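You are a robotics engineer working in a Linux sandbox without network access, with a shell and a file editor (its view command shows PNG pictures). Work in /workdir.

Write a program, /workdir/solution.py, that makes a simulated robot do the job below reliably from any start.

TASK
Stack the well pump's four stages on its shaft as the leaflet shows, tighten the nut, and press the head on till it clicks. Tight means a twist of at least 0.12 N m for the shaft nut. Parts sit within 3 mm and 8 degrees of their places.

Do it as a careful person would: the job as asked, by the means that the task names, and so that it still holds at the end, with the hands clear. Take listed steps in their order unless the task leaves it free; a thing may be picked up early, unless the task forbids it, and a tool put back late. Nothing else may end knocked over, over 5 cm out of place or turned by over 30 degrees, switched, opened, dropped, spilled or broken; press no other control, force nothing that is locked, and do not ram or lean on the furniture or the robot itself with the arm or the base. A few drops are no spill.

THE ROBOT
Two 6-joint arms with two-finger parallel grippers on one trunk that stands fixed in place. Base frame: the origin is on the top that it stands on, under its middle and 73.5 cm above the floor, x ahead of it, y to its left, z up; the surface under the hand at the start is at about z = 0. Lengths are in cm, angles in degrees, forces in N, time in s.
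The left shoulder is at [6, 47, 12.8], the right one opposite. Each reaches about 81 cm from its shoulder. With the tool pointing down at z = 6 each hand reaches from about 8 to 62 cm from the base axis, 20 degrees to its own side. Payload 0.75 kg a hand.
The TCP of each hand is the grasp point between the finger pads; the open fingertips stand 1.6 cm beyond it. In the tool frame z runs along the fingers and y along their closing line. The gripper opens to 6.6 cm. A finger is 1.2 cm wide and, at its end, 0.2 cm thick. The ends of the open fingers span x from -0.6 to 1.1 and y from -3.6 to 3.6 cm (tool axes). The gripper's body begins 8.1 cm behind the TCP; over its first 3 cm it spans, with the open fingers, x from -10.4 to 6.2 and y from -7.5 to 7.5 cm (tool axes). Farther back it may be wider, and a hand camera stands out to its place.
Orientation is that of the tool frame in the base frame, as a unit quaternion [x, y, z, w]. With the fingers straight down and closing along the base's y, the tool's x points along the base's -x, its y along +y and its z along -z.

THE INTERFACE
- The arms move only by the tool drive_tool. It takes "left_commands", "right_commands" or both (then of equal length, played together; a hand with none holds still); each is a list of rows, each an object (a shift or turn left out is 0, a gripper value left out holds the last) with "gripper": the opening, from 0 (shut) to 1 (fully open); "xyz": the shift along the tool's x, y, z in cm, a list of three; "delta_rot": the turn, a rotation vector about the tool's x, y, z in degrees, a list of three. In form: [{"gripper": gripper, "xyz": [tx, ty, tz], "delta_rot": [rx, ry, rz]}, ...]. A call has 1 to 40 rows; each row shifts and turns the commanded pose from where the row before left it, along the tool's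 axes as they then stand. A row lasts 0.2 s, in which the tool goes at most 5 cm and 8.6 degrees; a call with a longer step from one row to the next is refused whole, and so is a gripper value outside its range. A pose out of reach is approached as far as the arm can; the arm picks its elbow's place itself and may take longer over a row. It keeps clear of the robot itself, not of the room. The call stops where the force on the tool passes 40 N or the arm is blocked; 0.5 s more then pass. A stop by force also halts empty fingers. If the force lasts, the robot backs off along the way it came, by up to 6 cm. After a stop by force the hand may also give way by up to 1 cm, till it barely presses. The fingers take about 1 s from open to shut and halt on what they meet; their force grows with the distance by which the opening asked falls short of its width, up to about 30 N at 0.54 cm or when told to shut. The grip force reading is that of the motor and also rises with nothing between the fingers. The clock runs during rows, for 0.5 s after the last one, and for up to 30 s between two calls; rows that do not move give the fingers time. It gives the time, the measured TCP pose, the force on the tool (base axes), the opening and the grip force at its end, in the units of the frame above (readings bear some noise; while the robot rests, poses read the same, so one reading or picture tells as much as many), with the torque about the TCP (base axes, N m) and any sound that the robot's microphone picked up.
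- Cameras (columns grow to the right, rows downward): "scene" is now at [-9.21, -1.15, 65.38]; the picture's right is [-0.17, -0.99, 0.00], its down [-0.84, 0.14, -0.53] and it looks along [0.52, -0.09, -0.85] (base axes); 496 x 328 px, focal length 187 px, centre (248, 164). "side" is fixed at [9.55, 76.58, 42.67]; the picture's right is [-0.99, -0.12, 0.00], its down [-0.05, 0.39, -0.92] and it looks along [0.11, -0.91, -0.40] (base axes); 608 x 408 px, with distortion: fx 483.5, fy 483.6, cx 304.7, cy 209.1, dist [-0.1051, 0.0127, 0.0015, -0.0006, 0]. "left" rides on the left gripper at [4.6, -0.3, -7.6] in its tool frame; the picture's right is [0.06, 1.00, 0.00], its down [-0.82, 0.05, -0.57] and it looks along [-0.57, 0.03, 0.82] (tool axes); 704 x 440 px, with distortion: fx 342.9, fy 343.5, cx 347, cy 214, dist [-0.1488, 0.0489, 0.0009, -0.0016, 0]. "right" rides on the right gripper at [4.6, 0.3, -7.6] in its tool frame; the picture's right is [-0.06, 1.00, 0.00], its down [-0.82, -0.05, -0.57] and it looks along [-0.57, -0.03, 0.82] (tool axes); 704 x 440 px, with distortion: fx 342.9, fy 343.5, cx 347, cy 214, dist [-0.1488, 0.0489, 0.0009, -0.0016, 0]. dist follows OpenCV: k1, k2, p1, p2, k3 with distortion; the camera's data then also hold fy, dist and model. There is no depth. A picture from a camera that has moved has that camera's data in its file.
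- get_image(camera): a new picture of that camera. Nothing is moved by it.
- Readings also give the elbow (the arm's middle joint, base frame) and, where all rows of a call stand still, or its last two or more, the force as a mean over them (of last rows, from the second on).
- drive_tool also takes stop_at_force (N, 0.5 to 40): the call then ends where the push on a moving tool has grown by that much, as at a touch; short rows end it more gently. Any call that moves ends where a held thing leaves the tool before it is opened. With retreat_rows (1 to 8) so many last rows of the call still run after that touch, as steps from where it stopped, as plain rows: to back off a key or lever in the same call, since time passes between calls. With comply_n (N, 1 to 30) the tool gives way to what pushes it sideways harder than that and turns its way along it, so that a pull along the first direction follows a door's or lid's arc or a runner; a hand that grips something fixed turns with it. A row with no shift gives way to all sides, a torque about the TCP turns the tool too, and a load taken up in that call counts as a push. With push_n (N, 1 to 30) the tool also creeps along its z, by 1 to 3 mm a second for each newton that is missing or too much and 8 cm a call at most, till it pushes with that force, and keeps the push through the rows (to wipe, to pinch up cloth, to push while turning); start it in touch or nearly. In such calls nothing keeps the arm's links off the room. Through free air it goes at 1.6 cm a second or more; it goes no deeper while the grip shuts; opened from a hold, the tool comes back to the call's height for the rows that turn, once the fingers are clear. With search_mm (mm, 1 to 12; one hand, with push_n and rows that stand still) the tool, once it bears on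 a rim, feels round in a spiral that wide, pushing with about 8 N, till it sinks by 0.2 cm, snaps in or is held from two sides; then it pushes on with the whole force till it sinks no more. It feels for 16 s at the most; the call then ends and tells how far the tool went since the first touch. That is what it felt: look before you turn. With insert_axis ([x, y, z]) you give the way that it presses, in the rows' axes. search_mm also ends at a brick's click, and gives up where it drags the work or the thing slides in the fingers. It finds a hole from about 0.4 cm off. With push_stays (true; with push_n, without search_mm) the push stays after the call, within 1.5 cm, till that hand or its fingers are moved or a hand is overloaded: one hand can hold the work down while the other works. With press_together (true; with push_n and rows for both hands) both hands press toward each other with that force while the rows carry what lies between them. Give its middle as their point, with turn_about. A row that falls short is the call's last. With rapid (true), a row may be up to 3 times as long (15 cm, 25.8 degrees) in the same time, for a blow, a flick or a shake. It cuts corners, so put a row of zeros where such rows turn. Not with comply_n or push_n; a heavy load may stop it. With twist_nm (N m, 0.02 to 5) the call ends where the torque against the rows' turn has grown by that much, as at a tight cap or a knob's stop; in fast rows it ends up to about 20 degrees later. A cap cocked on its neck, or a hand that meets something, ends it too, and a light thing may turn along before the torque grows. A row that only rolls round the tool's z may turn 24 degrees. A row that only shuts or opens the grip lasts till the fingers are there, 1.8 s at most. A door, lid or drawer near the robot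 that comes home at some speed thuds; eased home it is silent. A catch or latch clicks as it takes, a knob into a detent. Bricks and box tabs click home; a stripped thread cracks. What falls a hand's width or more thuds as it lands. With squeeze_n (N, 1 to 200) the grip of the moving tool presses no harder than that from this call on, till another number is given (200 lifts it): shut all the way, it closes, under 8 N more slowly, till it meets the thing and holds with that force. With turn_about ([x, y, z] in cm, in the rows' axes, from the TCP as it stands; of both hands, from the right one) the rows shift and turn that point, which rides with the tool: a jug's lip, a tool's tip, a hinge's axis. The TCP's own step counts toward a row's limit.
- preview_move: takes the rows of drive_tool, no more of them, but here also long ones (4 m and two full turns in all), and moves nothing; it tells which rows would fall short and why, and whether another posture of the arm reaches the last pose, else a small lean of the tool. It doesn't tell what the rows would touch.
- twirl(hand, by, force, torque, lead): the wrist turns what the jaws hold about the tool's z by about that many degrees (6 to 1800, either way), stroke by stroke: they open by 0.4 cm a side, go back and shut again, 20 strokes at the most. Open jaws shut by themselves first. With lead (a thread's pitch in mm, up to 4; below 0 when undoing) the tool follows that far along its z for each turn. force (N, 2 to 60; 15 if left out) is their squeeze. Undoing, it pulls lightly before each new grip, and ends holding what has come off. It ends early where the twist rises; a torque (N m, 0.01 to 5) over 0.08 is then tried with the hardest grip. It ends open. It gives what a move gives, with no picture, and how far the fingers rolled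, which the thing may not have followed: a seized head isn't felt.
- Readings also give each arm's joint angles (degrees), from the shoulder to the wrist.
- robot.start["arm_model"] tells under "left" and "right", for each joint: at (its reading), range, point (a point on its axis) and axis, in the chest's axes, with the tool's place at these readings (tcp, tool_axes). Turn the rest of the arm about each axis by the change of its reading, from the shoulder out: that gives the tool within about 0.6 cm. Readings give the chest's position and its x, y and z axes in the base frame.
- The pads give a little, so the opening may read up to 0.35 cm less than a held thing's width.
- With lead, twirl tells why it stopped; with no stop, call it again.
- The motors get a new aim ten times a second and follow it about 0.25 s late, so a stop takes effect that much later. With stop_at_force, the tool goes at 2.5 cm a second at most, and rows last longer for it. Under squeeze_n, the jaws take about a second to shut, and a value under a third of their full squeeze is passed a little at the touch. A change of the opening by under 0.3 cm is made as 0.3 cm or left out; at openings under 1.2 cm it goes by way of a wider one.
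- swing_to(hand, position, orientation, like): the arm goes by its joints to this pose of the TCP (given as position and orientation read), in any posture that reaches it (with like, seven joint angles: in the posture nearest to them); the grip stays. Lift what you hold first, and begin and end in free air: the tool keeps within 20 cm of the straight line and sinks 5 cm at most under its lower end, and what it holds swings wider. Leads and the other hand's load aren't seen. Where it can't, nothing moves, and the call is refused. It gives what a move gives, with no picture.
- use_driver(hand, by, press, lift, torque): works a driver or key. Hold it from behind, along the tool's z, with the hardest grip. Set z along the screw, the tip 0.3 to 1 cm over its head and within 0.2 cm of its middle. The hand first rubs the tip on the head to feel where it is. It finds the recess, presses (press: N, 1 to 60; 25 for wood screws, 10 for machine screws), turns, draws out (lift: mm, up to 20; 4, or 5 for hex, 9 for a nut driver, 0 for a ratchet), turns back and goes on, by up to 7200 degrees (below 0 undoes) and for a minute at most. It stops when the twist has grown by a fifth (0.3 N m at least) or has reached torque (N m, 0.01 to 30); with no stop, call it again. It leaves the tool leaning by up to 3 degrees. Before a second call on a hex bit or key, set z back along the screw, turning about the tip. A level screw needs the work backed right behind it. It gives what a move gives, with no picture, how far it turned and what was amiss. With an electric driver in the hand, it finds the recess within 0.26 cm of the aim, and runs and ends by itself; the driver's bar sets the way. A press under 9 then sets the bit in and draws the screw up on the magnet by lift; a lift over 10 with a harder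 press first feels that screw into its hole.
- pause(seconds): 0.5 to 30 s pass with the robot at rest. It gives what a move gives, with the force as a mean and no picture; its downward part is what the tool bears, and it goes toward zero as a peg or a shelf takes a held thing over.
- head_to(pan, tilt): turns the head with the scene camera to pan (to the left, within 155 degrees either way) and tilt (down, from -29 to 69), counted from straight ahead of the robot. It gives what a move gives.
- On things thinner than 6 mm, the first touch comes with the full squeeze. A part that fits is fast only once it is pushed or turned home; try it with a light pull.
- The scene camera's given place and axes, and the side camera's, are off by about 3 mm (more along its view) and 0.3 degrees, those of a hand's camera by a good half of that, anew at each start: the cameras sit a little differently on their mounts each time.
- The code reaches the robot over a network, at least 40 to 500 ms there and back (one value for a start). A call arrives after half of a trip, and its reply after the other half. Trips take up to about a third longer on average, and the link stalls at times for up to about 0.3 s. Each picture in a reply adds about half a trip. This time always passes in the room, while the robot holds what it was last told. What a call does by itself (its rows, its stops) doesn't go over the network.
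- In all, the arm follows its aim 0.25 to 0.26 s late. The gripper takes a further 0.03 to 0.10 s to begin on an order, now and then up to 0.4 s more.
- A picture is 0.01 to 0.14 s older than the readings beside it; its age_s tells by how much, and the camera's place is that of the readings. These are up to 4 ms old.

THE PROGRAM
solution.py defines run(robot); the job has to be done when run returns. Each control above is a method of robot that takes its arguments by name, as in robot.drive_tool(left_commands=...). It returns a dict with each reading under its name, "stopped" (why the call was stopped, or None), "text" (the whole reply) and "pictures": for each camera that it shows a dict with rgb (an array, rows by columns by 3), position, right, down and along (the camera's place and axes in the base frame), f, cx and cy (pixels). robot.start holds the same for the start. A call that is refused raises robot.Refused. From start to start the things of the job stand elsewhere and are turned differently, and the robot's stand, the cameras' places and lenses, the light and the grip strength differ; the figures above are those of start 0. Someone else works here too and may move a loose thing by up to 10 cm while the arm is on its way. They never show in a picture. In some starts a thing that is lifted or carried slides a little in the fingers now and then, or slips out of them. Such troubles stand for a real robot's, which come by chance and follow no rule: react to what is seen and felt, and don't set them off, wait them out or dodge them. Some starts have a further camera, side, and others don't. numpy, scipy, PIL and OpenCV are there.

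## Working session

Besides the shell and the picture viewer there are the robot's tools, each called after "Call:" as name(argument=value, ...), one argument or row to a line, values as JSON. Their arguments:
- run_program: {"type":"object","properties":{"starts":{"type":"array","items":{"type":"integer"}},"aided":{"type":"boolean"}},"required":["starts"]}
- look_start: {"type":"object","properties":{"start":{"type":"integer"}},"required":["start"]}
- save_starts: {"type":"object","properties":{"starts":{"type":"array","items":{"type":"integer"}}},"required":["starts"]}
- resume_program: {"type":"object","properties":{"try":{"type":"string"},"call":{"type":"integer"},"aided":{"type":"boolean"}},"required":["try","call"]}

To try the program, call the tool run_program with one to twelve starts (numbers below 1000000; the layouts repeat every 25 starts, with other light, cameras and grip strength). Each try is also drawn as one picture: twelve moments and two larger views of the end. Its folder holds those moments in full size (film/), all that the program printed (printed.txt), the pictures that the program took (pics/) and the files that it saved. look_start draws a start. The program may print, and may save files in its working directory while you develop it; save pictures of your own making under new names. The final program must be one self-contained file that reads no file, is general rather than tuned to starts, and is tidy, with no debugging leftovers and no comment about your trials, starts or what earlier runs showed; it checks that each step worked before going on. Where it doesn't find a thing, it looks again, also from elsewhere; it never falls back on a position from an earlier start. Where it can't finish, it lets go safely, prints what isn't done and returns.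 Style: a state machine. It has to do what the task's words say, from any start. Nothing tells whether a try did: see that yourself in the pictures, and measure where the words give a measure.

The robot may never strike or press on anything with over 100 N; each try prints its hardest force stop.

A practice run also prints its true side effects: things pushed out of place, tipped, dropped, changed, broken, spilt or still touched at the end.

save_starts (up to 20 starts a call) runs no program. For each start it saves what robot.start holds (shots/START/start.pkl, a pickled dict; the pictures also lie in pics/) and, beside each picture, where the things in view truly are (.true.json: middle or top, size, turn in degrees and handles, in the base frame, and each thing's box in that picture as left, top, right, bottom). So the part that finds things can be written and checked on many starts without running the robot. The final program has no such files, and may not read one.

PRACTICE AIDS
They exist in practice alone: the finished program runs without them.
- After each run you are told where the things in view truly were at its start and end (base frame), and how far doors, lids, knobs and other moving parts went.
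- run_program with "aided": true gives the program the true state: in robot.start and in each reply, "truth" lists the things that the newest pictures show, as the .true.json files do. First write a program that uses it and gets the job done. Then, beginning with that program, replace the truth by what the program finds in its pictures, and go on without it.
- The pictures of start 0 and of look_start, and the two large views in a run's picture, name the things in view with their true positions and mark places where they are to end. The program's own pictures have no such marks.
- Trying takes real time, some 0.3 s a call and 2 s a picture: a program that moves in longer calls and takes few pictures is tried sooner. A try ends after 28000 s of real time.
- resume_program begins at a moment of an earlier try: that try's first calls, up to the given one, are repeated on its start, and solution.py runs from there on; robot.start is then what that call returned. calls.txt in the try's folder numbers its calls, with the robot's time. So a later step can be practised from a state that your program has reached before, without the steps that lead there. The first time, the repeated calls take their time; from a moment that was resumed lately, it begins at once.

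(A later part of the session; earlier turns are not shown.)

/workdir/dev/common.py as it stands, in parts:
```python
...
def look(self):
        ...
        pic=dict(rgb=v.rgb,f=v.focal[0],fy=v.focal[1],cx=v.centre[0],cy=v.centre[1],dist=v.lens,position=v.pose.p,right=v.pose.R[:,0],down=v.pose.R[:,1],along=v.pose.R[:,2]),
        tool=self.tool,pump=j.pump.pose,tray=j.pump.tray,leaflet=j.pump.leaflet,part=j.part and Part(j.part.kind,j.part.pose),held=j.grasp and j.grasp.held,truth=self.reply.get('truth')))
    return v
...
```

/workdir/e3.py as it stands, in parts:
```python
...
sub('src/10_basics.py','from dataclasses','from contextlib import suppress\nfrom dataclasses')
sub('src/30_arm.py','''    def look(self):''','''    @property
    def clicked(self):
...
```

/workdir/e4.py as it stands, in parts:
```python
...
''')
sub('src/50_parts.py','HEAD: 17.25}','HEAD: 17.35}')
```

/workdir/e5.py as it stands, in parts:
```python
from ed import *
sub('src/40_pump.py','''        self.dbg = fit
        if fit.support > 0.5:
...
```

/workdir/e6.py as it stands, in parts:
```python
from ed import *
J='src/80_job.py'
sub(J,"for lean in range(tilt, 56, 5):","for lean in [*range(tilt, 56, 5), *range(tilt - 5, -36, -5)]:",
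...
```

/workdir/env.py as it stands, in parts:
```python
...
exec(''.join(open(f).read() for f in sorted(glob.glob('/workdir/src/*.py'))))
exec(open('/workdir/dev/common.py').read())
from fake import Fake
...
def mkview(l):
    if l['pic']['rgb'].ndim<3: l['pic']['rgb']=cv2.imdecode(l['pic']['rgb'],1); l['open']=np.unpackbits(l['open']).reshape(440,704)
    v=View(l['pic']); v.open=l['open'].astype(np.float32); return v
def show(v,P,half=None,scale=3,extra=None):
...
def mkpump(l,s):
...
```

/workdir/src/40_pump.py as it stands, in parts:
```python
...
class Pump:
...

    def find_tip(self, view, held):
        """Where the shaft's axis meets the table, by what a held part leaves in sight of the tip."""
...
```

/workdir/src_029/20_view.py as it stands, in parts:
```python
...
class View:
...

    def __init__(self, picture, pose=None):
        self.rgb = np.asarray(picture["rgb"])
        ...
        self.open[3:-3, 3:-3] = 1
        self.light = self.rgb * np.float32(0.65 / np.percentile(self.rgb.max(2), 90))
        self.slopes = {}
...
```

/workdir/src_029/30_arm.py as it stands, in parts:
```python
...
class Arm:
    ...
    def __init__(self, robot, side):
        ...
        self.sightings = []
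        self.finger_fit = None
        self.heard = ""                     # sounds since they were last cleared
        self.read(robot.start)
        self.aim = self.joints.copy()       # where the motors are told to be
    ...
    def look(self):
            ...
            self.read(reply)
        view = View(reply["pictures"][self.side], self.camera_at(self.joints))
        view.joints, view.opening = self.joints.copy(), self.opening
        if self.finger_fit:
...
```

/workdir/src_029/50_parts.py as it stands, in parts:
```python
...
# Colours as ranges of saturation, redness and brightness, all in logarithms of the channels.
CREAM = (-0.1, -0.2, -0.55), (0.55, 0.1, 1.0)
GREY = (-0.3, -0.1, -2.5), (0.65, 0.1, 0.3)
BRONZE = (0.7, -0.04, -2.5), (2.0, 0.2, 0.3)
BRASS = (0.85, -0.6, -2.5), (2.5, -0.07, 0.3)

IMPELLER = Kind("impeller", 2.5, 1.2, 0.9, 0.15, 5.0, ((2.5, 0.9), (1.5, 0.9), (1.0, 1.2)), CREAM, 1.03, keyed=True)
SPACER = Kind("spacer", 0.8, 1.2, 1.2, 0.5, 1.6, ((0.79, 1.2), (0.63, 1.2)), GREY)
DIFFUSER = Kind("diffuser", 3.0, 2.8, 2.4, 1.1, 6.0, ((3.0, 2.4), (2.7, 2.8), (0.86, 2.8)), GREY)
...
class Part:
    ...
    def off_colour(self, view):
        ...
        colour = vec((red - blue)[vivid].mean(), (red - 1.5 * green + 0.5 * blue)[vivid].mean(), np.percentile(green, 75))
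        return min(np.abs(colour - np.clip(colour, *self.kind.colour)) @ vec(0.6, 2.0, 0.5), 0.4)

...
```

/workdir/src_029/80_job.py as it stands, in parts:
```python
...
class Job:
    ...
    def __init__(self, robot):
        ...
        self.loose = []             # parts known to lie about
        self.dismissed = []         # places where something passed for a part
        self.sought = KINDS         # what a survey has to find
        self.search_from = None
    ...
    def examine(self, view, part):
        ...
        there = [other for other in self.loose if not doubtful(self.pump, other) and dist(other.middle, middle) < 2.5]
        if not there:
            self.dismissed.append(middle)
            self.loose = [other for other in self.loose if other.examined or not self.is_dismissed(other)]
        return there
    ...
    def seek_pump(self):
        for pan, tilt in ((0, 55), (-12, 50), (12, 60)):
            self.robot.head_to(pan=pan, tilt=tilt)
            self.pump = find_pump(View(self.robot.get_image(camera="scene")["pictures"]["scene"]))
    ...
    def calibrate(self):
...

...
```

```bash
cd /workdir && cat > e1.py <<'E'
from ed import *
sub('src/50_parts.py',
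'''CREAM = (-0.1, -0.2, -0.55), (0.55, 0.1, 1.0)
GREY = (-0.3, -0.1, -2.5), (0.65, 0.1, 0.3)
BRONZE = (0.7, -0.04, -2.5), (2.0, 0.2, 0.3)
BRASS = (0.85, -0.6, -2.5), (2.5, -0.07, 0.3)
''','''CREAM = (0.0, -0.1, -0.55), (0.45, 0.06, 1.0)
GREY = (-0.2, -0.04, -2.5), (0.48, 0.1, 0.3)
STEEL = (-0.2, -0.04, -2.5), (0.7, 0.1, 0.3)        # it mirrors the wood
BRONZE = (0.7, 0.0, -2.5), (2.0, 0.22, 0.3)
BRASS = (0.75, -0.6, -2.5), (2.5, -0.02, 0.3)
''','((0.79, 1.2), (0.63, 1.2)), GREY)','((0.79, 1.2), (0.63, 1.2)), STEEL)',
'[-24:]','[-64:]','vec(0.6, 2.0, 0.5)','vec(0.8, 2.0, 0.5)')
sub('src/20_view.py','def __init__(self, picture, pose=None):','def __init__(self, picture, pose=None, tint=1.0):',
'self.light = self.rgb * np.float32(0.65 / np.percentile(self.rgb.max(2), 90))','self.light = self.rgb * np.float32(0.65 / tint / np.percentile(self.rgb.max(2), 90))')
sub('src/30_arm.py','''        self.finger_fit = None
''','''        self.finger_fit = None
        self.tint = np.ones(3)              # how its camera shows grey
''','self.camera_at(self.joints))\n        view.joints','self.camera_at(self.joints), self.tint)\n        view.joints')
sub('src/40_pump.py','''    def find_tip(self''','''    def plate_tint(self, view):
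        """The colour in which a picture shows the grey plate, scaled to a mean of one."""
        pixels = view.project(self.pose(arc(4.6, PLATE_TOP, 80)[:, 0]))
        colour = np.median(view.sample(view.rgb, pixels)[view.shows(pixels)], 0) + 1
        return colour / colour.mean()

    def find_tip(self''')
sub('src/80_job.py','''            arm.sightings = []
''','''            arm.sightings, tints = [], []
''','''                if view and arm.finger_fit:
                    self.pump.sight(arm, view, max(7 / (1 + 0.8 * len(arm.sightings)), 1) * DEG)
''','''                if view and arm.finger_fit and self.pump.sight(arm, view, 7 * DEG / (1 + 0.8 * len(tints))):
                    tints.append(self.pump.plate_tint(view))
''','''could not be calibrated")
''','''could not be calibrated")
            arm.tint = np.median(tints, 0)
''','''            self.dismissed = []
            return self.setback("it was not found"''','''            self.loose, self.dismissed, self.sought = [], [], KINDS      # it may have been taken for something else
            return self.setback("it was not found"''',
'''            self.go(self.arm, stood_back(self.grasp.tool_on(self.part)), JAW)
            there =''','''            tool = self.grasp.tool_on(self.part)
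            self.go(self.arm, stood_back(tool), JAW)
            there =''',
'''            if not there:
                return self.setback("it is not where''','''            if not there:
                self.failed_grasps.append(tool)
                return self.setback("it is not where''',
'''        for across in (0, 0.15, -0.15, 0.07, -0.07):
            arm.glide(tool(1.0, -0.2, across))
            arm.trim()
            arm.settle(tool(0.45, -0.2, across), self.grasp.held.p, 0.08, 0.15, tries=3)
            arm.glide(tool(-0.2, -0.2, across), tool(-0.4, 0.15, across), tool(-0.8, 0, 0, 6), pace=0.06)
''','''        for start, across in ((-0.32, 0), (-0.32, 0.13), (-0.32, -0.13), (-0.45, 0.04), (-0.15, -0.04)):
            arm.glide(tool(1.0, start, across))
            arm.trim()
            arm.settle(tool(0.45, start, across), self.grasp.held.p, 0.08, 0.15, tries=3)
            arm.glide(tool(-0.2, start, across), tool(-0.4, 0.15, across), tool(-0.8, 0, 0, 6), pace=0.06)
''',
'''            self.robot.head_to(pan=pan, tilt=tilt)''','''            self.robot.head_to(pan=pan + 3 * (self.setbacks % 3), tilt=tilt - self.setbacks)''')
sub('dev/common.py',"tool=self.tool,pump","tint=self.tint,tool=self.tool,pump")
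sub('env.py',"v=View(l['pic']); v.open","v=View(l['pic'],None,l.get('tint',1.0)); v.open")
E
python3 e1.py; cat > q26.py <<'E'
exec(open('/workdir/env.py').read())
import multiprocessing as mp, re
COL={r:ref for r,ref,_ in pickle.load(open('col.pkl','rb'))}
def f(r):
    L=undump(r); out=[]; s=int(re.search(r'start(\d+)',r).group(1))
    for l in L:
        if l['state']=='check':
            p=COL[r][l['side']][1]; l['tint']=p/p.mean(); d=l['done']
            for dd in (d,d+1):
                if dd>16: continue
                v=mkview(l); pump=mkpump(l,s); pump.built=d; k,seat=STACK[d]
                pump.follow(v,1.5,(k.radius+.15,seat,seat+k.height+.9)); k,seat=STACK[dd]
                SC.clear(); P=find_on_shaft(v,pump,k,seat); out.append((k.name,dd==d,P.score if P else SC[0][0],SC[0][1],r[5:17],l['n']))
    return out
SC=[]; _oc=Part.off_colour
def oc(s,v): o=_oc(s,v); SC.append((s.score-o*(3 if s.kind is WASHER else 1),o)); return o
Part.off_colour=oc
with mp.Pool(2) as p: R=sum(p.map(f,[r for r in COL if COL[r] and '023' not in r],1),[])
for k in KINDS:
    for pres in (True,False):
        x=sorted([o for o in R if o[0]==k.name and o[1]==pres],key=lambda o:o[2]*(1 if pres else -1))
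        print(k.name,pres,len(x),'med %.2f'%np.median([o[2] for o in x]),[('%.2f %.2f'%o[2:4],o[4][-3:],o[5]) for o in x[:4]])
E
OMP_NUM_THREADS=1 python3 q26.py
```

```text
    follow 1.5 True [-0.02  0.04] yaw -0.2
    follow 1.5 True [-0.02  0.04] yaw -0.2
    follow 1.5 True [0.06 0.12] yaw 0.0
    follow 1.5 True [0.06 0.12] yaw 0.0
    follow 1.5 True [0.11 0.08] yaw 0.2
    follow 1.5 True [0.11 0.08] yaw 0.2
    follow 1.5 True [-0.01  0.05] yaw -0.3
    follow 1.5 True [-0.01  0.05] yaw -0.3
    follow 1.5 True [0.1  0.15] yaw 0.3
    follow 1.5 True [0.1  0.15] yaw 0.3
    follow 1.5 True [0.09 0.17] yaw -0.2
    follow 1.5 True [0.09 0.17] yaw -0.2
    follow 1.5 True [0.09 0.14] yaw -0.2
    follow 1.5 True [0.09 0.14] yaw -0.2
    follow 1.5 True [0.11 0.22] yaw 0.8
    follow 1.5 True [0.11 0.22] yaw 0.8
    follow 1.5 True [0.11 0.12] yaw -0.3
    follow 1.5 True [0.11 0.12] yaw -0.3
    follow 1.5 True [0.45 0.34] yaw -0.3
    follow 1.5 True [0.45 0.34] yaw -0.3
    follow 1.5 True [0.01 0.05] yaw -0.0
    follow 1.5 True [0.01 0.05] yaw -0.0
    follow 1.5 True [-0.03  0.03] yaw -0.0
    follow 1.5 True [-0.03  0.03] yaw -0.0
    follow 1.5 True [-0.02 -0.05] yaw 0.1
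    follow 1.5 True [-0.02 -0.05] yaw 0.1
    follow 1.5 True [-0.02  0.03] yaw -0.2
    follow 1.5 True [-0.02  0.03] yaw -0.2
    follow 1.5 True [0.02 0.07] yaw 0.1
    follow 1.5 True [0.02 0.07] yaw 0.1
    follow 1.5 True [0.06 0.09] yaw -0.0
    follow 1.5 True [0.06 0.09] yaw -0.0
    follow 1.5 True [0.01 0.07] yaw 0.1
    follow 1.5 True [0.01 0.07] yaw 0.1
    follow 1.5 True [-0.01  0.03] yaw 0.1
    follow 1.5 True [-0.01  0.03] yaw 0.1
    follow 1.5 True [0.  0.1] yaw 0.1
    follow 1.5 True [0.  0.1] yaw 0.1
    follow 1.5 True [0.03 0.1 ] yaw 0.1
    follow 1.5 True [0.03 0.1 ] yaw 0.1
    follow 1.5 True [-0.02  0.01] yaw -0.6
    follow 1.5 True [-0.02  0.01] yaw -0.6
    follow 1.5 True [0.02 0.06] yaw 0.1
    follow 1.5 True [0.02 0.06] yaw 0.1
    follow 1.5 False [0.02 0.06] yaw 0.1
    follow 1.5 False [0.02 0.06] yaw 0.1
    follow 1.5 True [0.03 0.09] yaw -0.0
    follow 1.5 True [0.03 0.09] yaw -0.0
    follow 1.5 True [0.08 0.06] yaw 0.1
    follow 1.5 True [0.08 0.06] yaw 0.1
    follow 1.5 True [0.08 0.18] yaw 0.2
    follow 1.5 True [0.08 0.18] yaw 0.2
    follow 1.5 True [0.16 0.18] yaw 0.6
    follow 1.5 True [0.16 0.18] yaw 0.6
    follow 1.5 True [0.16 0.19] yaw 0.5
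    follow 1.5 True [0.16 0.19] yaw 0.5
    follow 1.5 True [0.15 0.14] yaw 0.7
    follow 1.5 True [0.03 0.07] yaw 0.1
    follow 1.5 True [0.03 0.07] yaw 0.1
    follow 1.5 True [-0.03  0.03] yaw -0.1
    follow 1.5 True [-0.03  0.03] yaw -0.1
    follow 1.5 True [ 0.06 -0.03] yaw 0.0
    follow 1.5 True [ 0.06 -0.03] yaw 0.0
    follow 1.5 True [-0.05 -0.04] yaw -0.2
    follow 1.5 True [-0.05 -0.04] yaw -0.2
    follow 1.5 True [-0.03 -0.03] yaw -0.0
    follow 1.5 True [-0.03 -0.03] yaw -0.0
    follow 1.5 True [-0.01  0.04] yaw -0.1
    follow 1.5 True [-0.01  0.04] yaw -0.1
    follow 1.5 True [0.01 0.06] yaw 0.0
    follow 1.5 True [0.01 0.06] yaw 0.0
    follow 1.5 True [-0.04  0.07] yaw 1.0
    follow 1.5 True [-0.04  0.07] yaw 1.0
    follow 1.5 True [-0.02  0.02] yaw -0.1
    follow 1.5 True [-0.02  0.02] yaw -0.1
    follow 1.5 True [-0.02  0.01] yaw -0.2
    follow 1.5 True [-0.02  0.01] yaw -0.2
    follow 1.5 True [-0.   -0.03] yaw 0.5
    follow 1.5 True [-0.   -0.03] yaw 0.5
    follow 1.5 True [-0.  0.] yaw 0.0
    follow 1.5 True [-0.  0.] yaw 0.0
    follow 1.5 False [-0.  0.] yaw 0.0
    follow 1.5 False [-0.  0.] yaw 0.0
    follow 1.5 True [-0.03  0.05] yaw 0.0
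    follow 1.5 True [-0.03  0.05] yaw 0.0
    follow 1.5 True [-0.1  0.1] yaw 0.0
    follow 1.5 True [-0.1  0.1] yaw 0.0
    follow 1.5 True [0.02 0.06] yaw -0.0
    follow 1.5 True [0.02 0.06] yaw -0.0
    follow 1.5 True [-0.    0.08] yaw 0.1
    follow 1.5 True [-0.    0.08] yaw 0.1
    follow 1.5 True [-0.04  0.06] yaw 0.2
    follow 1.5 True [-0.04  0.06] yaw 0.2
    follow 1.5 True [-0.01  0.06] yaw -0.1
    follow 1.5 True [-0.07 -0.01] yaw -0.2
    follow 1.5 True [-0.07 -0.01] yaw -0.2
    follow 1.5 True [-0.01 -0.02] yaw 0.2
    follow 1.5 True [-0.01 -0.02] yaw 0.2
    follow 1.5 True [-0.04  0.02] yaw -0.1
    follow 1.5 True [-0.04  0.02] yaw -0.1
    follow 1.5 True [-0.03  0.04] yaw 0.3
    follow 1.5 True [-0.03  0.04] yaw 0.3
    follow 1.5 True [-0.02 -0.01] yaw 0.2
    follow 1.5 True [-0.02 -0.01] yaw 0.2
    follow 1.5 True [-0.06  0.05] yaw -0.1
    follow 1.5 True [-0.06  0.05] yaw -0.1
    follow 1.5 True [-0.03  0.01] yaw 0.3
    follow 1.5 True [-0.03  0.01] yaw 0.3
    follow 1.5 True [-0.03  0.01] yaw 0.1
    follow 1.5 True [-0.03  0.01] yaw 0.1
    follow 1.5 True [-0.08  0.04] yaw 0.1
    follow 1.5 True [-0.08  0.04] yaw 0.1
    follow 1.5 True [-0.06  0.02] yaw 0.1
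    follow 1.5 True [-0.06  0.02] yaw 0.1
    follow 1.5 True [-0.05 -0.  ] yaw 0.1
    follow 1.5 True [-0.05 -0.  ] yaw 0.1
    follow 1.5 True [-0.1   0.02] yaw -0.4
    follow 1.5 True [-0.1   0.02] yaw -0.4
    follow 1.5 True [0.05 0.05] yaw -0.3
    follow 1.5 True [0.05 0.05] yaw -0.3
    follow 1.5 True [-0.1   0.05] yaw -0.1
    follow 1.5 True [-0.1   0.05] yaw -0.1
    follow 1.5 True [0.04 0.05] yaw 0.1
    follow 1.5 True [0.04 0.05] yaw 0.1
    follow 1.5 True [-0.03  0.1 ] yaw 0.4
    follow 1.5 True [-0.03  0.1 ] yaw 0.4
    follow 1.5 True [0.01 0.15] yaw 0.7
    follow 1.5 True [0.01 0.15] yaw 0.7
    follow 1.5 True [0.02 0.06] yaw 0.6
    follow 1.5 True [0.02 0.06] yaw 0.6
    follow 1.5 False [0.05 0.08] yaw -0.0
    follow 1.5 True [-0.01 -0.  ] yaw 0.0
    follow 1.5 True [-0.01 -0.  ] yaw 0.0
    follow 1.5 True [0.03 0.04] yaw 0.1
    follow 1.5 True [0.03 0.04] yaw 0.1
    follow 1.5 True [ 0.05 -0.02] yaw 0.0
    follow 1.5 True [ 0.05 -0.02] yaw 0.0
    follow 1.5 True [-0.03 -0.  ] yaw -0.2
    follow 1.5 True [-0.03 -0.  ] yaw -0.2
    follow 1.5 True [-0.06  0.11] yaw 0.2
    follow 1.5 True [-0.06  0.11] yaw 0.2
    follow 1.5 True [-0.03  0.07] yaw -0.2
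    follow 1.5 True [-0.03  0.07] yaw -0.2
    follow 1.5 True [ 0.06 -0.07] yaw -0.1
    follow 1.5 True [ 0.06 -0.07] yaw -0.1
    follow 1.5 True [0.02 0.01] yaw 0.0
    follow 1.5 True [0.02 0.01] yaw 0.0
    follow 1.5 True [0.02 0.16] yaw 0.1
    follow 1.5 True [0.02 0.16] yaw 0.1
    follow 1.5 False [0.02 0.17] yaw 0.1
    follow 1.5 False [0.02 0.17] yaw 0.1
    follow 1.5 True [0.02 0.12] yaw 0.1
    follow 1.5 True [0.02 0.12] yaw 0.1
    follow 1.5 True [-0.02  0.16] yaw -0.0
    follow 1.5 True [-0.02  0.16] yaw -0.0
    follow 1.5 True [0.09 0.13] yaw 0.3
    follow 1.5 True [0.09 0.13] yaw 0.3
    follow 1.5 True [0.   0.16] yaw 0.0
    follow 1.5 True [0.   0.16] yaw 0.0
    follow 1.5 True [0.07 0.13] yaw 0.3
    follow 1.5 True [0.07 0.13] yaw 0.3
    follow 1.5 True [0.  0.2] yaw 0.5
    follow 1.5 True [0.  0.2] yaw 0.5
    follow 1.5 True [0.04 0.27] yaw -0.9
    follow 1.5 True [0.04 0.27] yaw -0.9
    follow 1.5 True [0.01 0.23] yaw -0.9
    follow 1.5 True [0.01 0.23] yaw -0.9
    follow 1.5 False [0.03 0.14] yaw 0.0
    follow 1.5 True [0.06 0.06] yaw -0.0
    follow 1.5 True [0.06 0.06] yaw -0.0
    follow 1.5 True [-0.03  0.03] yaw -0.2
    follow 1.5 True [-0.03  0.03] yaw -0.2
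    follow 1.5 True [0.01 0.03] yaw -0.2
    follow 1.5 True [0.01 0.03] yaw -0.2
    follow 1.5 True [-0.01  0.  ] yaw -0.4
    follow 1.5 True [-0.01  0.  ] yaw -0.4
    follow 1.5 True [0.03 0.07] yaw -0.2
    follow 1.5 True [0.03 0.07] yaw -0.2
    follow 1.5 True [0.01 0.03] yaw -0.2
    follow 1.5 True [0.01 0.03] yaw -0.2
    follow 1.5 True [0.05 0.07] yaw 0.1
    follow 1.5 True [0.05 0.07] yaw 0.1
    follow 1.5 True [0.04 0.06] yaw -0.1
    follow 1.5 True [0.04 0.06] yaw -0.1
    follow 1.5 True [0.01 0.05] yaw -0.3
    follow 1.5 True [0.01 0.05] yaw -0.3
    follow 1.5 True [0.03 0.04] yaw -0.1
    follow 1.5 True [0.03 0.04] yaw -0.1
    follow 1.5 True [-0.02 -0.03] yaw -0.1
    follow 1.5 True [-0.02 -0.03] yaw -0.1
    follow 1.5 True [0.19 0.16] yaw -0.1
    follow 1.5 True [0.19 0.16] yaw -0.1
    follow 1.5 True [0.02 0.09] yaw -0.1
    follow 1.5 True [0.02 0.09] yaw -0.1
    follow 1.5 True [0.05 0.09] yaw 0.1
    follow 1.5 True [0.05 0.09] yaw 0.1
    follow 1.5 True [0.1  0.14] yaw 0.1
    follow 1.5 True [0.1  0.14] yaw 0.1
    follow 1.5 True    follow 1.5 True [0.1  0.02] yaw -0.1
    follow 1.5 True [0.1  0.02] yaw -0.1
    follow 1.5 True [0.05 0.  ] yaw -0.0
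    follow 1.5 True [0.05 0.  ] yaw -0.0
    follow 1.5 True [-0.05 -0.06] yaw 0.2
    follow 1.5 True [-0.05 -0.06] yaw 0.2
    follow 1.5 True [ 0.01 -0.05] yaw -0.2
    follow 1.5 True [ 0.01 -0.05] yaw -0.2
    follow 1.5 True [-0.   -0.01] yaw 0.1
    follow 1.5 True [-0.   -0.01] yaw 0.1
    follow 1.5 True [ 0.04 -0.  ] yaw 0.0
    follow 1.5 True [ 0.04 -0.  ] yaw 0.0
    follow 1.5 True [0.02 0.01] yaw 0.1
    follow 1.5 True [0.02 0.01] yaw 0.1
    follow 1.5 True [-0.16  0.01] yaw 0.6
    follow 1.5 True [-0.16  0.01] yaw 0.6
    follow 1.5 True [ 0.01 -0.03] yaw -0.0
    follow 1.5 True [ 0.01 -0.03] yaw -0.0
    follow 1.5 True [ 0.01 -0.01] yaw 0.0
    follow 1.5 True [ 0.01 -0.01] yaw 0.0
    follow 1.5 True [-0.03 -0.07] yaw -0.3
    follow 1.5 True [-0.03 -0.07] yaw -0.3
    follow 1.5 True [ 0.01 -0.01] yaw -0.1
    follow 1.5 True [ 0.01 -0.01] yaw -0.1
    follow 1.5 True [-0.07 -0.06] yaw -0.1
    follow 1.5 True [-0.07 -0.06] yaw -0.1
    follow 1.5 True [-0.01 -0.03] yaw -0.2
    follow 1.5 True [-0.01 -0.03] yaw -0.2
    follow 1.5 True [-0.06  0.02] yaw -0.2
    follow 1.5 True [-0.06  0.02] yaw -0.2
    follow 1.5 True [0.01 0.04] yaw 0.5
    follow 1.5 True [0.01 0.04] yaw 0.5
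    follow 1.5 True [0.03 0.09] yaw 0.3
    follow 1.5 True [0.03 0.09] yaw 0.3
    follow 1.5 True [0.04 0.  ] yaw 0.4
    follow 1.5 True [0.04 0.  ] yaw 0.4
    follow 1.5 True [ 0.04 -0.04] yaw 0.2
    follow 1.5 True [-0.05  0.03] yaw 0.1
    follow 1.5 True [-0.05  0.03] yaw 0.1
    follow 1.5 True [-0.06 -0.02] yaw 0.1
    follow 1.5 True [-0.06 -0.02] yaw 0.1
    follow 1.5 True [-0.03 -0.01] yaw 0.4
    follow 1.5 True [-0.03 -0.01] yaw 0.4
    follow 1.5 True [-0.04 -0.05] yaw -0.3
    follow 1.5 True [-0.04 -0.05] yaw -0.3
    follow 1.5 True [-0.  0.] yaw 0.1
    follow 1.5 True [-0.  0.] yaw 0.1
    follow 1.5 True [-0.03 -0.02] yaw -0.1
    follow 1.5 True [-0.03 -0.02] yaw -0.1
    follow 1.5 True [-0.01 -0.06] yaw -0.2
    follow 1.5 True [-0.01 -0.06] yaw -0.2
    follow 1.5 True [-0.04 -0.02] yaw -0.2
    follow 1.5 True [-0.04 -0.02] yaw -0.2
    follow 1.5 True [0. 0.] yaw -0.1
    follow 1.5 True [0. 0.] yaw -0.1
    follow 1.5 True [0.06 0.05] yaw 0.1
    follow 1.5 True [0.06 0.05] yaw 0.1
    follow 1.5 True [0.02 0.06] yaw 0.1
    follow 1.5 True [0.02 0.06] yaw 0.1
    follow 1.5 True [0.06 0.07] yaw -0.3
    follow 1.5 True [0.06 0.07] yaw -0.3
    follow 1.5 False [0.06 0.07] yaw -0.3
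    follow 1.5 False [0.06 0.07] yaw -0.3
    follow 1.5 True [0.06 0.1 ] yaw 0.0
    follow 1.5 True [0.06 0.1 ] yaw 0.0
    follow 1.5 True [0.16 0.1 ] yaw 0.0
    follow 1.5 True [0.16 0.1 ] yaw 0.0
    follow 1.5 True [0.18 0.23] yaw 0.0
    follow 1.5 True [0.18 0.23] yaw 0.0
    follow 1.5 True [0.17 0.25] yaw -0.4
    follow 1.5 True [0.17 0.25] yaw -0.4
    follow 1.5 True [0.13 0.29] yaw -0.1
    follow 1.5 True [0.13 0.29] yaw -0.1
    follow 1.5 True [0.15 0.22] yaw -0.3
    follow 1.5 True [-0.02  0.1 ] yaw 0.3
    follow 1.5 True [-0.02  0.1 ] yaw 0.3
    follow 1.5 True [-0.02 -0.04] yaw 0.1
    follow 1.5 True [-0.02 -0.04] yaw 0.1
    follow 1.5 True [0.02 0.02] yaw -0.0
    follow 1.5 True [0.02 0.02] yaw -0.0
    follow 1.5 True [ 0.03 -0.1 ] yaw -0.1
    follow 1.5 True [ 0.03 -0.1 ] yaw -0.1
    follow 1.5 True [-0.01  0.01] yaw -0.1
    follow 1.5 True [-0.01  0.01] yaw -0.1
    follow 1.5 True [-0.03  0.04] yaw 0.0
    follow 1.5 True [-0.03  0.04] yaw 0.0
    follow 1.5 True [-0.02  0.04] yaw 0.2
    follow 1.5 True [-0.02  0.04] yaw 0.2
    follow 1.5 True [0.   0.04] yaw 0.2
    follow 1.5 True [0.   0.04] yaw 0.2
    follow 1.5 True [-0.02  0.08] yaw 0.4
    follow 1.5 True [-0.02  0.08] yaw 0.4
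    follow 1.5 True [0.01 0.02] yaw 0.2
    follow 1.5 True [0.01 0.02] yaw 0.2
    follow 1.5 True [0.01 0.04] yaw 0.2
    follow 1.5 True [0.01 0.04] yaw 0.2
    follow 1.5 True [0.01 0.02] yaw 0.3
    follow 1.5 True [0.01 0.02] yaw 0.3
    follow 1.5 True [ 0.11 -0.03] yaw -0.3
    follow 1.5 True [ 0.11 -0.03] yaw -0.3
    follow 1.5 True [0.   0.05] yaw 0.2
    follow 1.5 True [0.   0.05] yaw 0.2
    follow 1.5 True [0.06 0.02] yaw 0.3
    follow 1.5 True [0.06 0.02] yaw 0.3
    follow 1.5 True [-0.02  0.05] yaw 0.0
    follow 1.5 True [-0.02  0.05] yaw 0.0
    follow 1.5 True [0.01 0.01] yaw -0.1
    follow 1.5 True [0.01 0.01] yaw -0.1
    follow 1.5 True [0.01 0.04] yaw -0.4
    follow 1.5 True [0.01 0.04] yaw -0.4
    follow 1.5 False [0.08 0.02] yaw -0.2
    follow 1.5 True [-0.05 -0.06] yaw -0.2
    follow 1.5 True [ 0.01 -0.09] yaw -0.3
    follow 1.5 False [ 0.01 -0.09] yaw -0.3
    follow 1.5 True [0.07 0.08] yaw 0.0
    follow 1.5 True [0.07 0.08] yaw 0.0
    follow 1.5 True [0.03 0.05] yaw 0.0
    follow 1.5 True [0.03 0.05] yaw 0.0
    follow 1.5 True [0.02 0.06] yaw 0.1
    follow 1.5 True [0.02 0.06] yaw 0.1
    follow 1.5 True [-0.01  0.  ] yaw -0.3
    follow 1.5 True [-0.01  0.  ] yaw -0.3
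    follow 1.5 True [-0.01  0.04] yaw 0.1
    follow 1.5 True [-0.01  0.04] yaw 0.1
    follow 1.5 True [0.   0.04] yaw 0.0
    follow 1.5 True [0.   0.04] yaw 0.0
    follow 1.5 True [0.04 0.07] yaw 0.2
    follow 1.5 True [0.04 0.07] yaw 0.2
    follow 1.5 False [ 0.06 -0.02] yaw 0.0
    follow 1.5 False [ 0.06 -0.02] yaw 0.0
    follow 1.5 True [-0.01  0.01] yaw 0.0
    follow 1.5 True [-0.01  0.01] yaw 0.0
    follow 1.5 True [0.02 0.04] yaw -0.0
    follow 1.5 True [0.02 0.04] yaw -0.0
    follow 1.5 True [0.18 0.03] yaw -0.0
    follow 1.5 True [0.18 0.03] yaw -0.0
    follow 1.5 True [0.1  0.13] yaw -0.1
    follow 1.5 True [0.1  0.13] yaw -0.1
    follow 1.5 False [0.1  0.13] yaw -0.1
    follow 1.5 False [0.1  0.13] yaw -0.1
    follow 1.5 True [0.1  0.13] yaw -0.1
    follow 1.5 True [0.1  0.13] yaw -0.1
    follow 1.5 True [0.13 0.2 ] yaw -0.1
    follow 1.5 True [0.13 0.2 ] yaw -0.1
    follow 1.5 True [0.12 0.18] yaw 0.0
    follow 1.5 True [0.12 0.18] yaw 0.0
    follow 1.5 True [0.1  0.23] yaw -0.3
    follow 1.5 True [0.1  0.23] yaw -0.3
    follow 1.5 True [0.14 0.23] yaw -0.0
    follow 1.5 True [0.14 0.23] yaw -0.0
    follow 1.5 True [0.16 0.13] yaw 0.1
    follow 1.5 True [-0.    0.11] yaw 0.0
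    follow 1.5 True [-0.    0.11] yaw 0.0
    follow 1.5 True [-0.02  0.07] yaw -0.3
    follow 1.5 True [-0.02  0.07] yaw -0.3
    follow 1.5 True [-0.03  0.03] yaw -0.3
    follow 1.5 True [-0.03  0.03] yaw -0.3
    follow 1.5 True [-0.04  0.03] yaw -0.4
    follow 1.5 True [-0.04  0.03] yaw -0.4
    follow 1.5 True [-0.01  0.07] yaw -0.2
    follow 1.5 True [-0.01  0.07] yaw -0.2
    follow 1.5 True [0.   0.05] yaw -0.0
    follow 1.5 True [0.   0.05] yaw -0.0
    follow 1.5 True [0.02 0.09] yaw 0.0
    follow 1.5 True [0.02 0.09] yaw 0.0
< truncated lines 364-544 >
...llow 1.5 True [0.01 0.05] yaw -0.2
    follow 1.5 True [0.01 0.05] yaw -0.2
    follow 1.5 True [-0.08  0.04] yaw -0.1
    follow 1.5 True [-0.08  0.04] yaw -0.1
    follow 1.5 True [0.1  0.15] yaw -0.1
    follow 1.5 True [0.1  0.15] yaw -0.1
    follow 1.5 True [0.03 0.11] yaw 0.5
    follow 1.5 True [0.03 0.11] yaw 0.5
    follow 1.5 True [-0.04  0.11] yaw -0.5
    follow 1.5 True [-0.04  0.11] yaw -0.5
    follow 1.5 True [0.11 0.12] yaw -1.4
    follow 1.5 True [0.11 0.12] yaw -1.4
    follow 1.5 True [0.1  0.12] yaw 1.0
    follow 1.5 True [0.1  0.12] yaw 1.0
    follow 1.5 False [0.08 0.09] yaw 0.2
    follow 1.5 True [-0.09 -0.11] yaw -0.2
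    follow 1.5 True [-0.09 -0.11] yaw -0.2
    follow 1.5 True [-0.01 -0.05] yaw -0.1
    follow 1.5 True [-0.01 -0.05] yaw -0.1
    follow 1.5 True [-0.05 -0.07] yaw -0.2
    follow 1.5 True [-0.05 -0.07] yaw -0.2
    follow 1.5 True [-0.03 -0.11] yaw 0.0
    follow 1.5 True [-0.03 -0.11] yaw 0.0
    follow 1.5 True [-0.06 -0.09] yaw 0.0
    follow 1.5 True [-0.06 -0.09] yaw 0.0
    follow 1.5 True [-0.03 -0.1 ] yaw 0.1
    follow 1.5 True [-0.03 -0.1 ] yaw 0.1
    follow 1.5 True [-0.02 -0.19] yaw -0.2
    follow 1.5 True [-0.02 -0.19] yaw -0.2
    follow 1.5 True [-0.06 -0.12] yaw -0.1
    follow 1.5 True [-0.06 -0.12] yaw -0.1
    follow 1.5 True [-0.06 -0.14] yaw -0.0
    follow 1.5 True [-0.06 -0.14] yaw -0.0
    follow 1.5 True [ 0.02 -0.18] yaw -0.1
    follow 1.5 True [ 0.02 -0.18] yaw -0.1
    follow 1.5 True [-0.05 -0.1 ] yaw 0.4
    follow 1.5 True [-0.05 -0.1 ] yaw 0.4
    follow 1.5 True [-0.11 -0.03] yaw 0.0
    follow 1.5 True [-0.11 -0.03] yaw 0.0
    follow 1.5 True [-0.01 -0.1 ] yaw 0.0
    follow 1.5 True [-0.01 -0.1 ] yaw 0.0
    follow 1.5 False [-0.01 -0.1 ] yaw 0.0
    follow 1.5 False [-0.01 -0.1 ] yaw 0.0
    follow 1.5 True [-0.02 -0.06] yaw -0.1
    follow 1.5 True [-0.02 -0.06] yaw -0.1
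    follow 1.5 True [-0.   -0.06] yaw 0.0
    follow 1.5 True [-0.   -0.06] yaw 0.0
    follow 1.5 True
    follow 1.5 True [ 0.03 -0.01] yaw 0.0
    follow 1.5 True [ 0.03 -0.01] yaw 0.0
    follow 1.5 True [-0.03  0.05] yaw 0.0
    follow 1.5 True [-0.03  0.05] yaw 0.0
    follow 1.5 True [0.02 0.07] yaw 0.3
    follow 1.5 True [0.02 0.07] yaw 0.3
    follow 1.5 True [0.   0.01] yaw -0.5
    follow 1.5 True [0.   0.01] yaw -0.5
    follow 1.5 True [-0.05  0.05] yaw 0.1
    follow 1.5 True [-0.05  0.05] yaw 0.1
    follow 1.5 True [-0.01  0.09] yaw 0.1
    follow 1.5 True [-0.01  0.09] yaw 0.1
    follow 1.5 True [-0.04  0.07] yaw 0.2
    follow 1.5 True [-0.04  0.07] yaw 0.2
    follow 1.5 True [0.   0.06] yaw 0.1
    follow 1.5 True [0.   0.06] yaw 0.1
    follow 1.5 True [0.1  0.07] yaw 0.1
    follow 1.5 True [0.1  0.07] yaw 0.1
    follow 1.5 True [-0.01  0.08] yaw 0.3
    follow 1.5 True [-0.01  0.08] yaw 0.3
    follow 1.5 True [0.13 0.1 ] yaw 0.3
    follow 1.5 True [0.13 0.1 ] yaw 0.3
    follow 1.5 True [0.03 0.14] yaw 0.3
    follow 1.5 True [0.03 0.14] yaw 0.3
    follow 1.5 True [0.05 0.14] yaw 0.1
    follow 1.5 True [0.05 0.14] yaw 0.1
    follow 1.5 True [0.04 0.13] yaw -0.1
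    follow 1.5 True [0.04 0.13] yaw -0.1
    follow 1.5 True [-0.02  0.09] yaw 0.2
    follow 1.5 True [-0.04  0.05] yaw 0.1
    follow 1.5 True [-0.04  0.05] yaw 0.1
    follow 1.5 False [-0.04  0.06] yaw 0.1
    follow 1.5 False [-0.04  0.06] yaw 0.1
    follow 1.5 True [-0.04  0.08] yaw 0.0
    follow 1.5 True [-0.04  0.08] yaw 0.0
    follow 1.5 True [-0.07  0.02] yaw -0.0
    follow 1.5 True [-0.07  0.02] yaw -0.0
    follow 1.5 True [-0.05  0.05] yaw -0.0
    follow 1.5 True [-0.05  0.05] yaw -0.0
    follow 1.5 True [-0.04  0.02] yaw -0.4
    follow 1.5 True [-0.04  0.02] yaw -0.4
    follow 1.5 True [-0.06  0.01] yaw 0.1
    follow 1.5 True [-0.06  0.01] yaw 0.1
    follow 1.5 True [-0.05  0.04] yaw -0.0
    follow 1.5 True [-0.05  0.04] yaw -0.0
    follow 1.5 True [-0.11  0.05] yaw 0.3
    follow 1.5 True [-0.11  0.05] yaw 0.3
    follow 1.5 True [-0.11  0.06] yaw 0.4
    follow 1.5 True [-0.11  0.06] yaw 0.4
    follow 1.5 True [0. 0.] yaw 0.0
    follow 1.5 True [0. 0.] yaw 0.0
    follow 1.5 True [-0.07 -0.  ] yaw -0.3
    follow 1.5 True [-0.07 -0.  ] yaw -0.3
    follow 1.5 True [-0.07  0.01] yaw 0.4
    follow 1.5 True [-0.07  0.01] yaw 0.4
    follow 1.5 True [-0.02 -0.01] yaw -0.1
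    follow 1.5 True [-0.02 -0.01] yaw -0.1
    follow 1.5 True [-0.08  0.02] yaw 0.4
    follow 1.5 True [-0.08  0.02] yaw 0.4
    follow 1.5 True [0.01 0.03] yaw 0.2
    follow 1.5 True [0.01 0.03] yaw 0.2
    follow 1.5 True [-0.11  0.08] yaw 0.6
    follow 1.5 True [-0.11  0.08] yaw 0.6
    follow 1.5 True [-0.04  0.05] yaw 0.5
    follow 1.5 True [-0.04  0.05] yaw 0.5
    follow 1.5 True [-0.04  0.03] yaw -0.2
    follow 1.5 True [-0.04  0.03] yaw -0.2
    follow 1.5 True [-0.03  0.1 ] yaw -0.1
    follow 1.5 True [-0.03  0.1 ] yaw -0.1
    follow 1.5 True [-0.03  0.08] yaw -0.0
    follow 1.5 True [-0.03  0.08] yaw -0.0
    follow 1.5 False [0.01 0.03] yaw 0.1
    follow 1.5 True [-0.03 -0.  ] yaw -0.1
    follow 1.5 True [-0.03 -0.  ] yaw -0.1
    follow 1.5 True [-0.    0.04] yaw 0.0
    follow 1.5 True [-0.    0.04] yaw 0.0
    follow 1.5 True [-0.06 -0.04] yaw 0.3
    follow 1.5 True [-0.06 -0.04] yaw 0.3
    follow 1.5 True [-0.08 -0.08] yaw 0.5
    follow 1.5 True [-0.08 -0.08] yaw 0.5
    follow 1.5 True [-0.06 -0.06] yaw 0.0
    follow 1.5 True [-0.06 -0.06] yaw 0.0
    follow 1.5 True [-0.01 -0.03] yaw -0.2
    follow 1.5 True [-0.01 -0.03] yaw -0.2
    follow 1.5 True [-0.08 -0.05] yaw 0.7
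    follow 1.5 True [-0.08 -0.05] yaw 0.7
    follow 1.5 True [-0.07 -0.05] yaw 0.4
    follow 1.5 True [-0.07 -0.05] yaw 0.4
    follow 1.5 True [ 0.03 -0.04] yaw -0.1
    follow 1.5 True [ 0.03 -0.04] yaw -0.1
    follow 1.5 True [ 0.03 -0.15] yaw -0.2
    follow 1.5 True [ 0.03 -0.15] yaw -0.2
    follow 1.5 True [0.   0.03] yaw 0.1
    follow 1.5 True [0.   0.03] yaw 0.1
    follow 1.5 True [-0.06 -0.02] yaw 0.3
    follow 1.5 True [-0.06 -0.02] yaw 0.3
    follow 1.5 True [-0.08 -0.06] yaw 0.3
    follow 1.5 True [-0.08 -0.06] yaw 0.3
    follow 1.5 True [-0.06  0.02] yaw 0.4
    follow 1.5 True [-0.06  0.02] yaw 0.4
    follow 1.5 True [-0.06 -0.04] yaw 0.1
    follow 1.5 True [-0.06 -0.04] yaw 0.1
    follow 1.5 True [ 0.01 -0.05] yaw -0.1
    follow 1.5 True [ 0.01 -0.05] yaw -0.1
    follow 1.5 True [-0.02 -0.02] yaw 0.1
    follow 1.5 True [-0.02 -0.02] yaw 0.1
    follow 1.5 True [-0.03 -0.02] yaw 0.3
    follow 1.5 True [-0.03 -0.02] yaw 0.3
    follow 1.5 True [ 0.05 -0.04] yaw 0.2
    follow 1.5 True [ 0.05 -0.04] yaw 0.2
    follow 1.5 True [ 0.03 -0.01] yaw 0.0
    follow 1.5 True [ 0.03 -0.01] yaw 0.0
    follow 1.5 True [-0.02  0.01] yaw 0.6
    follow 1.5 True [-0.02  0.01] yaw 0.6
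    follow 1.5 True [ 0.06 -0.01] yaw 0.4
    follow 1.5 True [ 0.06 -0.01] yaw 0.4
    follow 1.5 True [0.08 0.06] yaw -0.5
    follow 1.5 True [0.08 0.06] yaw -0.5
    follow 1.5 True [ 0.08 -0.03] yaw 0.5
    follow 1.5 True [ 0.08 -0.03] yaw 0.5
    follow 1.5 True [-0.02  0.01] yaw 0.8
    follow 1.5 True [-0.02  0.01] yaw 0.8
    follow 1.5 True [ 0.01 -0.06] yaw 0.2
    follow 1.5 True [ 0.01 -0.06] yaw 0.2
    follow 1.5 True [ 0.12 -0.04] yaw -0.1
    follow 1.5 True [ 0.12 -0.04] yaw -0.1
    follow 1.5 True [ 0.11 -0.05] yaw 0.2
    follow 1.5 True [ 0.11 -0.05] yaw 0.2
    follow 1.5 True [ 0.11 -0.05] yaw 0.2
    follow 1.5 True [ 0.11 -0.05] yaw 0.2
    follow 1.5 False [ 0.06 -0.16] yaw -0.1
    follow 1.5 True [-0.01  0.07] yaw 0.1
    follow 1.5 True [-0.01  0.07] yaw 0.1
    follow 1.5 True [-0.04  0.03] yaw -0.0
    follow 1.5 True [-0.04  0.03] yaw -0.0
    follow 1.5 True [-0.05 -0.08] yaw 0.2
    follow 1.5 True [-0.05 -0.08] yaw 0.2
    follow 1.5 True [-0.05 -0.05] yaw -0.4
    follow 1.5 True [-0.05 -0.05] yaw -0.4
    follow 1.5 True [-0.03  0.  ] yaw -0.1
    follow 1.5 True [-0.03  0.  ] yaw -0.1
    follow 1.5 True [-0.04 -0.01] yaw -0.0
    follow 1.5 True [-0.04 -0.01] yaw -0.0
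    follow 1.5 True [-0.01  0.04] yaw 0.3
    follow 1.5 True [-0.01  0.04] yaw 0.3
    follow 1.5 True [ 0.01 -0.05] yaw 0.3
    follow 1.5 True [ 0.01 -0.05] yaw 0.3
    follow 1.5 True [-0.01  0.01] yaw 0.1
    follow 1.5 True [-0.01  0.01] yaw 0.1
    follow 1.5 True [-0.02  0.04] yaw 0.3
    follow 1.5 True [-0.02  0.04] yaw 0.3
    follow 1.5 True [-0.01  0.06] yaw 0.3
    follow 1.5 True [-0.01  0.06] yaw 0.3
    follow 1.5 True [-0.    0.04] yaw 0.2
    follow 1.5 True [-0.    0.04] yaw 0.2
    follow 1.5 True [0.01 0.03] yaw 0.1
    follow 1.5 True [0.01 0.03] yaw 0.1
    follow 1.5 True [0.02 0.01] yaw -0.0
    follow 1.5 True [0.02 0.01] yaw -0.0
    follow 1.5 True [ 0.   -0.01] yaw -0.0
    follow 1.5 True [ 0.   -0.01] yaw -0.0
    follow 1.5 True [ 0.13 -0.01] yaw -0.0
    follow 1.5 True [ 0.13 -0.01] yaw -0.0
    follow 1.5 True [0.01 0.06] yaw 0.0
    follow 1.5 True [0.01 0.06] yaw 0.0
    follow 1.5 True [0.2  0.06] yaw 0.0
    follow 1.5 True [0.2  0.06] yaw 0.0
    follow 1.5 True [0.13 0.1 ] yaw 0.5
    follow 1.5 True [0.13 0.1 ] yaw 0.5
    follow 1.5 True [0.13 0.11] yaw 0.2
    follow 1.5 True [0.13 0.11] yaw 0.2
    follow 1.5 True [0.11 0.09] yaw 0.3
    follow 1.5 True [0.11 0.09] yaw 0.3
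    follow 1.5 True [0.08 0.11] yaw -0.0
    follow 1.5 True [0.08 0.11] yaw -0.0
    follow 1.5 True [0.07 0.07] yaw 0.1
    follow 1.5 True [-0.01  0.1 ] yaw 0.1
    follow 1.5 True [-0.01  0.1 ] yaw 0.1
    follow 1.5 True [-0.04  0.05] yaw -0.0
    follow 1.5 True [-0.04  0.05] yaw -0.0
    follow 1.5 True [-0.04  0.07] yaw 0.0
    follow 1.5 True [-0.04  0.07] yaw 0.0
    follow 1.5 True [-0.05  0.03] yaw -0.4
    follow 1.5 True [-0.05  0.03] yaw -0.4
    follow 1.5 True [0.02 0.04] yaw 0.0
    follow 1.5 True [0.02 0.04] yaw 0.0
    follow 1.5 True [-0.    0.07] yaw 0.1
    follow 1.5 True [-0.    0.07] yaw 0.1
    follow 1.5 True [0.03 0.08] yaw 0.1
    follow 1.5 True [0.03 0.08] yaw 0.1
    follow 1.5 True [-0.03  0.05] yaw -0.2
    follow 1.5 True [-0.03  0.05] yaw -0.2
    follow 1.5 True [0.01 0.06] yaw -0.0
    follow 1.5 True [0.01 0.06] yaw -0.0
    follow 1.5 True [0.01 0.08] yaw -0.2
    follow 1.5 True [0.01 0.08] yaw -0.2
 [-0.08 -0.09] yaw 0.1
    follow 1.5 True [-0.08 -0.09] yaw 0.1
    follow 1.5 True [-0.08 -0.1 ] yaw -0.1
    follow 1.5 True [-0.08 -0.1 ] yaw -0.1
    follow 1.5 True [-0.06 -0.1 ] yaw 0.1
    follow 1.5 True [-0.06 -0.1 ] yaw 0.1
    follow 1.5 False [ 0.01 -0.07] yaw -0.2
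    follow 1.5 True [-0.    0.04] yaw 0.0
    follow 1.5 True [-0.    0.04] yaw 0.0
    follow 1.5 True [0.02 0.04] yaw 0.2
    follow 1.5 True [0.02 0.04] yaw 0.2
    follow 1.5 True [0.03 0.03] yaw 0.1
    follow 1.5 True [0.03 0.03] yaw 0.1
    follow 1.5 True [0.   0.05] yaw -0.1
    follow 1.5 True [0.   0.05] yaw -0.1
    follow 1.5 True [0.02 0.03] yaw 0.2
    follow 1.5 True [0.02 0.03] yaw 0.2
    follow 1.5 True [-0.02  0.03] yaw 0.1
    follow 1.5 True [-0.02  0.03] yaw 0.1
    follow 1.5 True [0.04 0.06] yaw 0.1
    follow 1.5 True [0.04 0.06] yaw 0.1
    follow 1.5 True [0.01 0.04] yaw -0.1
    follow 1.5 True [0.01 0.04] yaw -0.1
    follow 1.5 True [0.04 0.  ] yaw 0.0
    follow 1.5 True [0.04 0.  ] yaw 0.0
    follow 1.5 True [0.04 0.07] yaw 0.1
    follow 1.5 True [0.04 0.07] yaw 0.1
    follow 1.5 True [-0.01 -0.02] yaw 0.1
    follow 1.5 True [-0.01 -0.02] yaw 0.1
    follow 1.5 True [-0.04  0.07] yaw 0.3
    follow 1.5 True [-0.04  0.07] yaw 0.3
    follow 1.5 True [0.03 0.01] yaw 0.3
    follow 1.5 True [0.03 0.01] yaw 0.3
    follow 1.5 True [0.03 0.04] yaw 0.2
    follow 1.5 True [0.03 0.04] yaw 0.2
    follow 1.5 False [0.03 0.04] yaw 0.2
    follow 1.5 False [0.03 0.04] yaw 0.2
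    follow 1.5 True [0.06 0.05] yaw 0.2
    follow 1.5 True [0.06 0.05] yaw 0.2
    follow 1.5 True [0.05 0.11] yaw -0.3
    follow 1.5 True [0.05 0.11] yaw -0.3
    follow 1.5 True [0.11 0.13] yaw 0.1
    follow 1.5 True [0.11 0.13] yaw 0.1
    follow 1.5 True [0.08 0.12] yaw 0.0
    follow 1.5 True [0.08 0.12] yaw 0.0
    follow 1.5 True [0.09 0.01] yaw 0.1
    follow 1.5 True [-0.06  0.02] yaw -0.2
    follow 1.5 True [-0.06  0.02] yaw -0.2
    follow 1.5 True [-0.03  0.04] yaw -0.4
    follow 1.5 True [-0.03  0.04] yaw -0.4
    follow 1.5 True [-0.02  0.09] yaw -0.4
    follow 1.5 True [-0.02  0.09] yaw -0.4
    follow 1.5 True [0.03 0.09] yaw -0.0
    follow 1.5 True [0.03 0.09] yaw -0.0
    follow 1.5 True [0.15 0.12] yaw -0.0
    follow 1.5 True [0.15 0.12] yaw -0.0
    follow 1.5 True [0.06 0.12] yaw 0.0
    follow 1.5 True [0.06 0.12] yaw 0.0
    follow 1.5 True [0.09 0.13] yaw 0.0
    follow 1.5 True [0.09 0.13] yaw 0.0
    follow 1.5 True [0.09 0.14] yaw 0.3
    follow 1.5 True [0.09 0.14] yaw 0.3
    follow 1.5 True [0.08 0.14] yaw 0.0
    follow 1.5 True [0.08 0.14] yaw 0.0
    follow 1.5 True [0.09 0.11] yaw 0.2
impeller True 92 med 0.75 [('0.60 0.16', '122', 271), ('0.62 0.13', '109', 276), ('0.62 0.09', '120', 286), ('0.62 0.11', '123', 352)]
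impeller False 69 med 0.03 [('0.14 0.16', '215', 166), ('0.13 0.18', '215', 241), ('0.10 0.18', '204', 160), ('0.10 0.19', '202', 174)]
spacer True 93 med 0.54 [('-0.36 0.36', '123', 237), ('-0.36 0.36', '204', 131), ('0.36 0.00', '204', 133), ('0.43 0.00', '122', 222)]
spacer False 92 med 0.23 [('0.34 0.00', '102', 291), ('0.32 0.00', '101', 278), ('0.30 0.00', '114', 274), ('0.29 0.00', '111', 196)]
diffuser True 93 med 0.56 [('0.44 0.00', '217', 398), ('0.47 0.00', '120', 339), ('0.48 0.00', '101', 395), ('0.48 0.00', '217', 422)]
diffuser False 93 med 0.26 [('0.35 0.00', '204', 135), ('0.34 0.00', '204', 133), ('0.31 0.00', '219', 264), ('0.31 0.00', '202', 226)]
bush True 21 med 0.61 [('0.46 0.00', '213', 417), ('0.50 0.00', '103', 427), ('0.52 0.00', '109', 451), ('0.55 0.00', '114', 470)]
bush False 24 med -0.13 [('0.00 0.40', '222', 389), ('-0.06 0.40', '217', 402), ('-0.07 0.40', '123', 398), ('-0.08 0.40', '217', 400)]
spider True 21 med 0.66 [('0.62 0.00', '219', 473), ('0.63 0.00', '107', 458), ('0.63 0.00', '215', 442), ('0.64 0.00', '114', 493)]
spider False 21 med 0.17 [('0.25 0.00', '212', 394), ('0.25 0.00', '110', 390), ('0.23 0.00', '116', 454), ('0.22 0.00', '111', 415)]
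washer True 21 med 0.49 [('0.41 0.00', '217', 489), ('0.41 0.00', '222', 465), ('0.42 0.00', '221', 454), ('0.42 0.00', '202', 476)]
washer False 21 med -0.15 [('0.11 0.16', '221', 425), ('0.03 0.20', '101', 447), ('0.02 0.18', '215', 442), ('-0.05 0.23', '120', 483)]
nut True 73 med 0.74 [('0.36 0.00', '123', 498), ('0.48 0.31', '116', 573), ('0.50 0.00', '110', 486), ('0.51 0.25', '213', 527)]
nut False 21 med -0.08 [('0.00 0.40', '215', 459), ('-0.02 0.40', '107', 478), ('-0.05 0.40', '221', 454), ('-0.06 0.40', '122', 437)]
head True 24 med 0.70 [('0.51 0.00', '110', 536), ('0.67 0.00', '120', 677), ('0.67 0.00', '110', 540), ('0.68 0.00', '110', 574)]
head False 73 med -0.16 [('0.12 0.17', '215', 504), ('0.10 0.18', '212', 453), ('0.10 0.16', '107', 499), ('0.09 0.20', '213', 488)]
```

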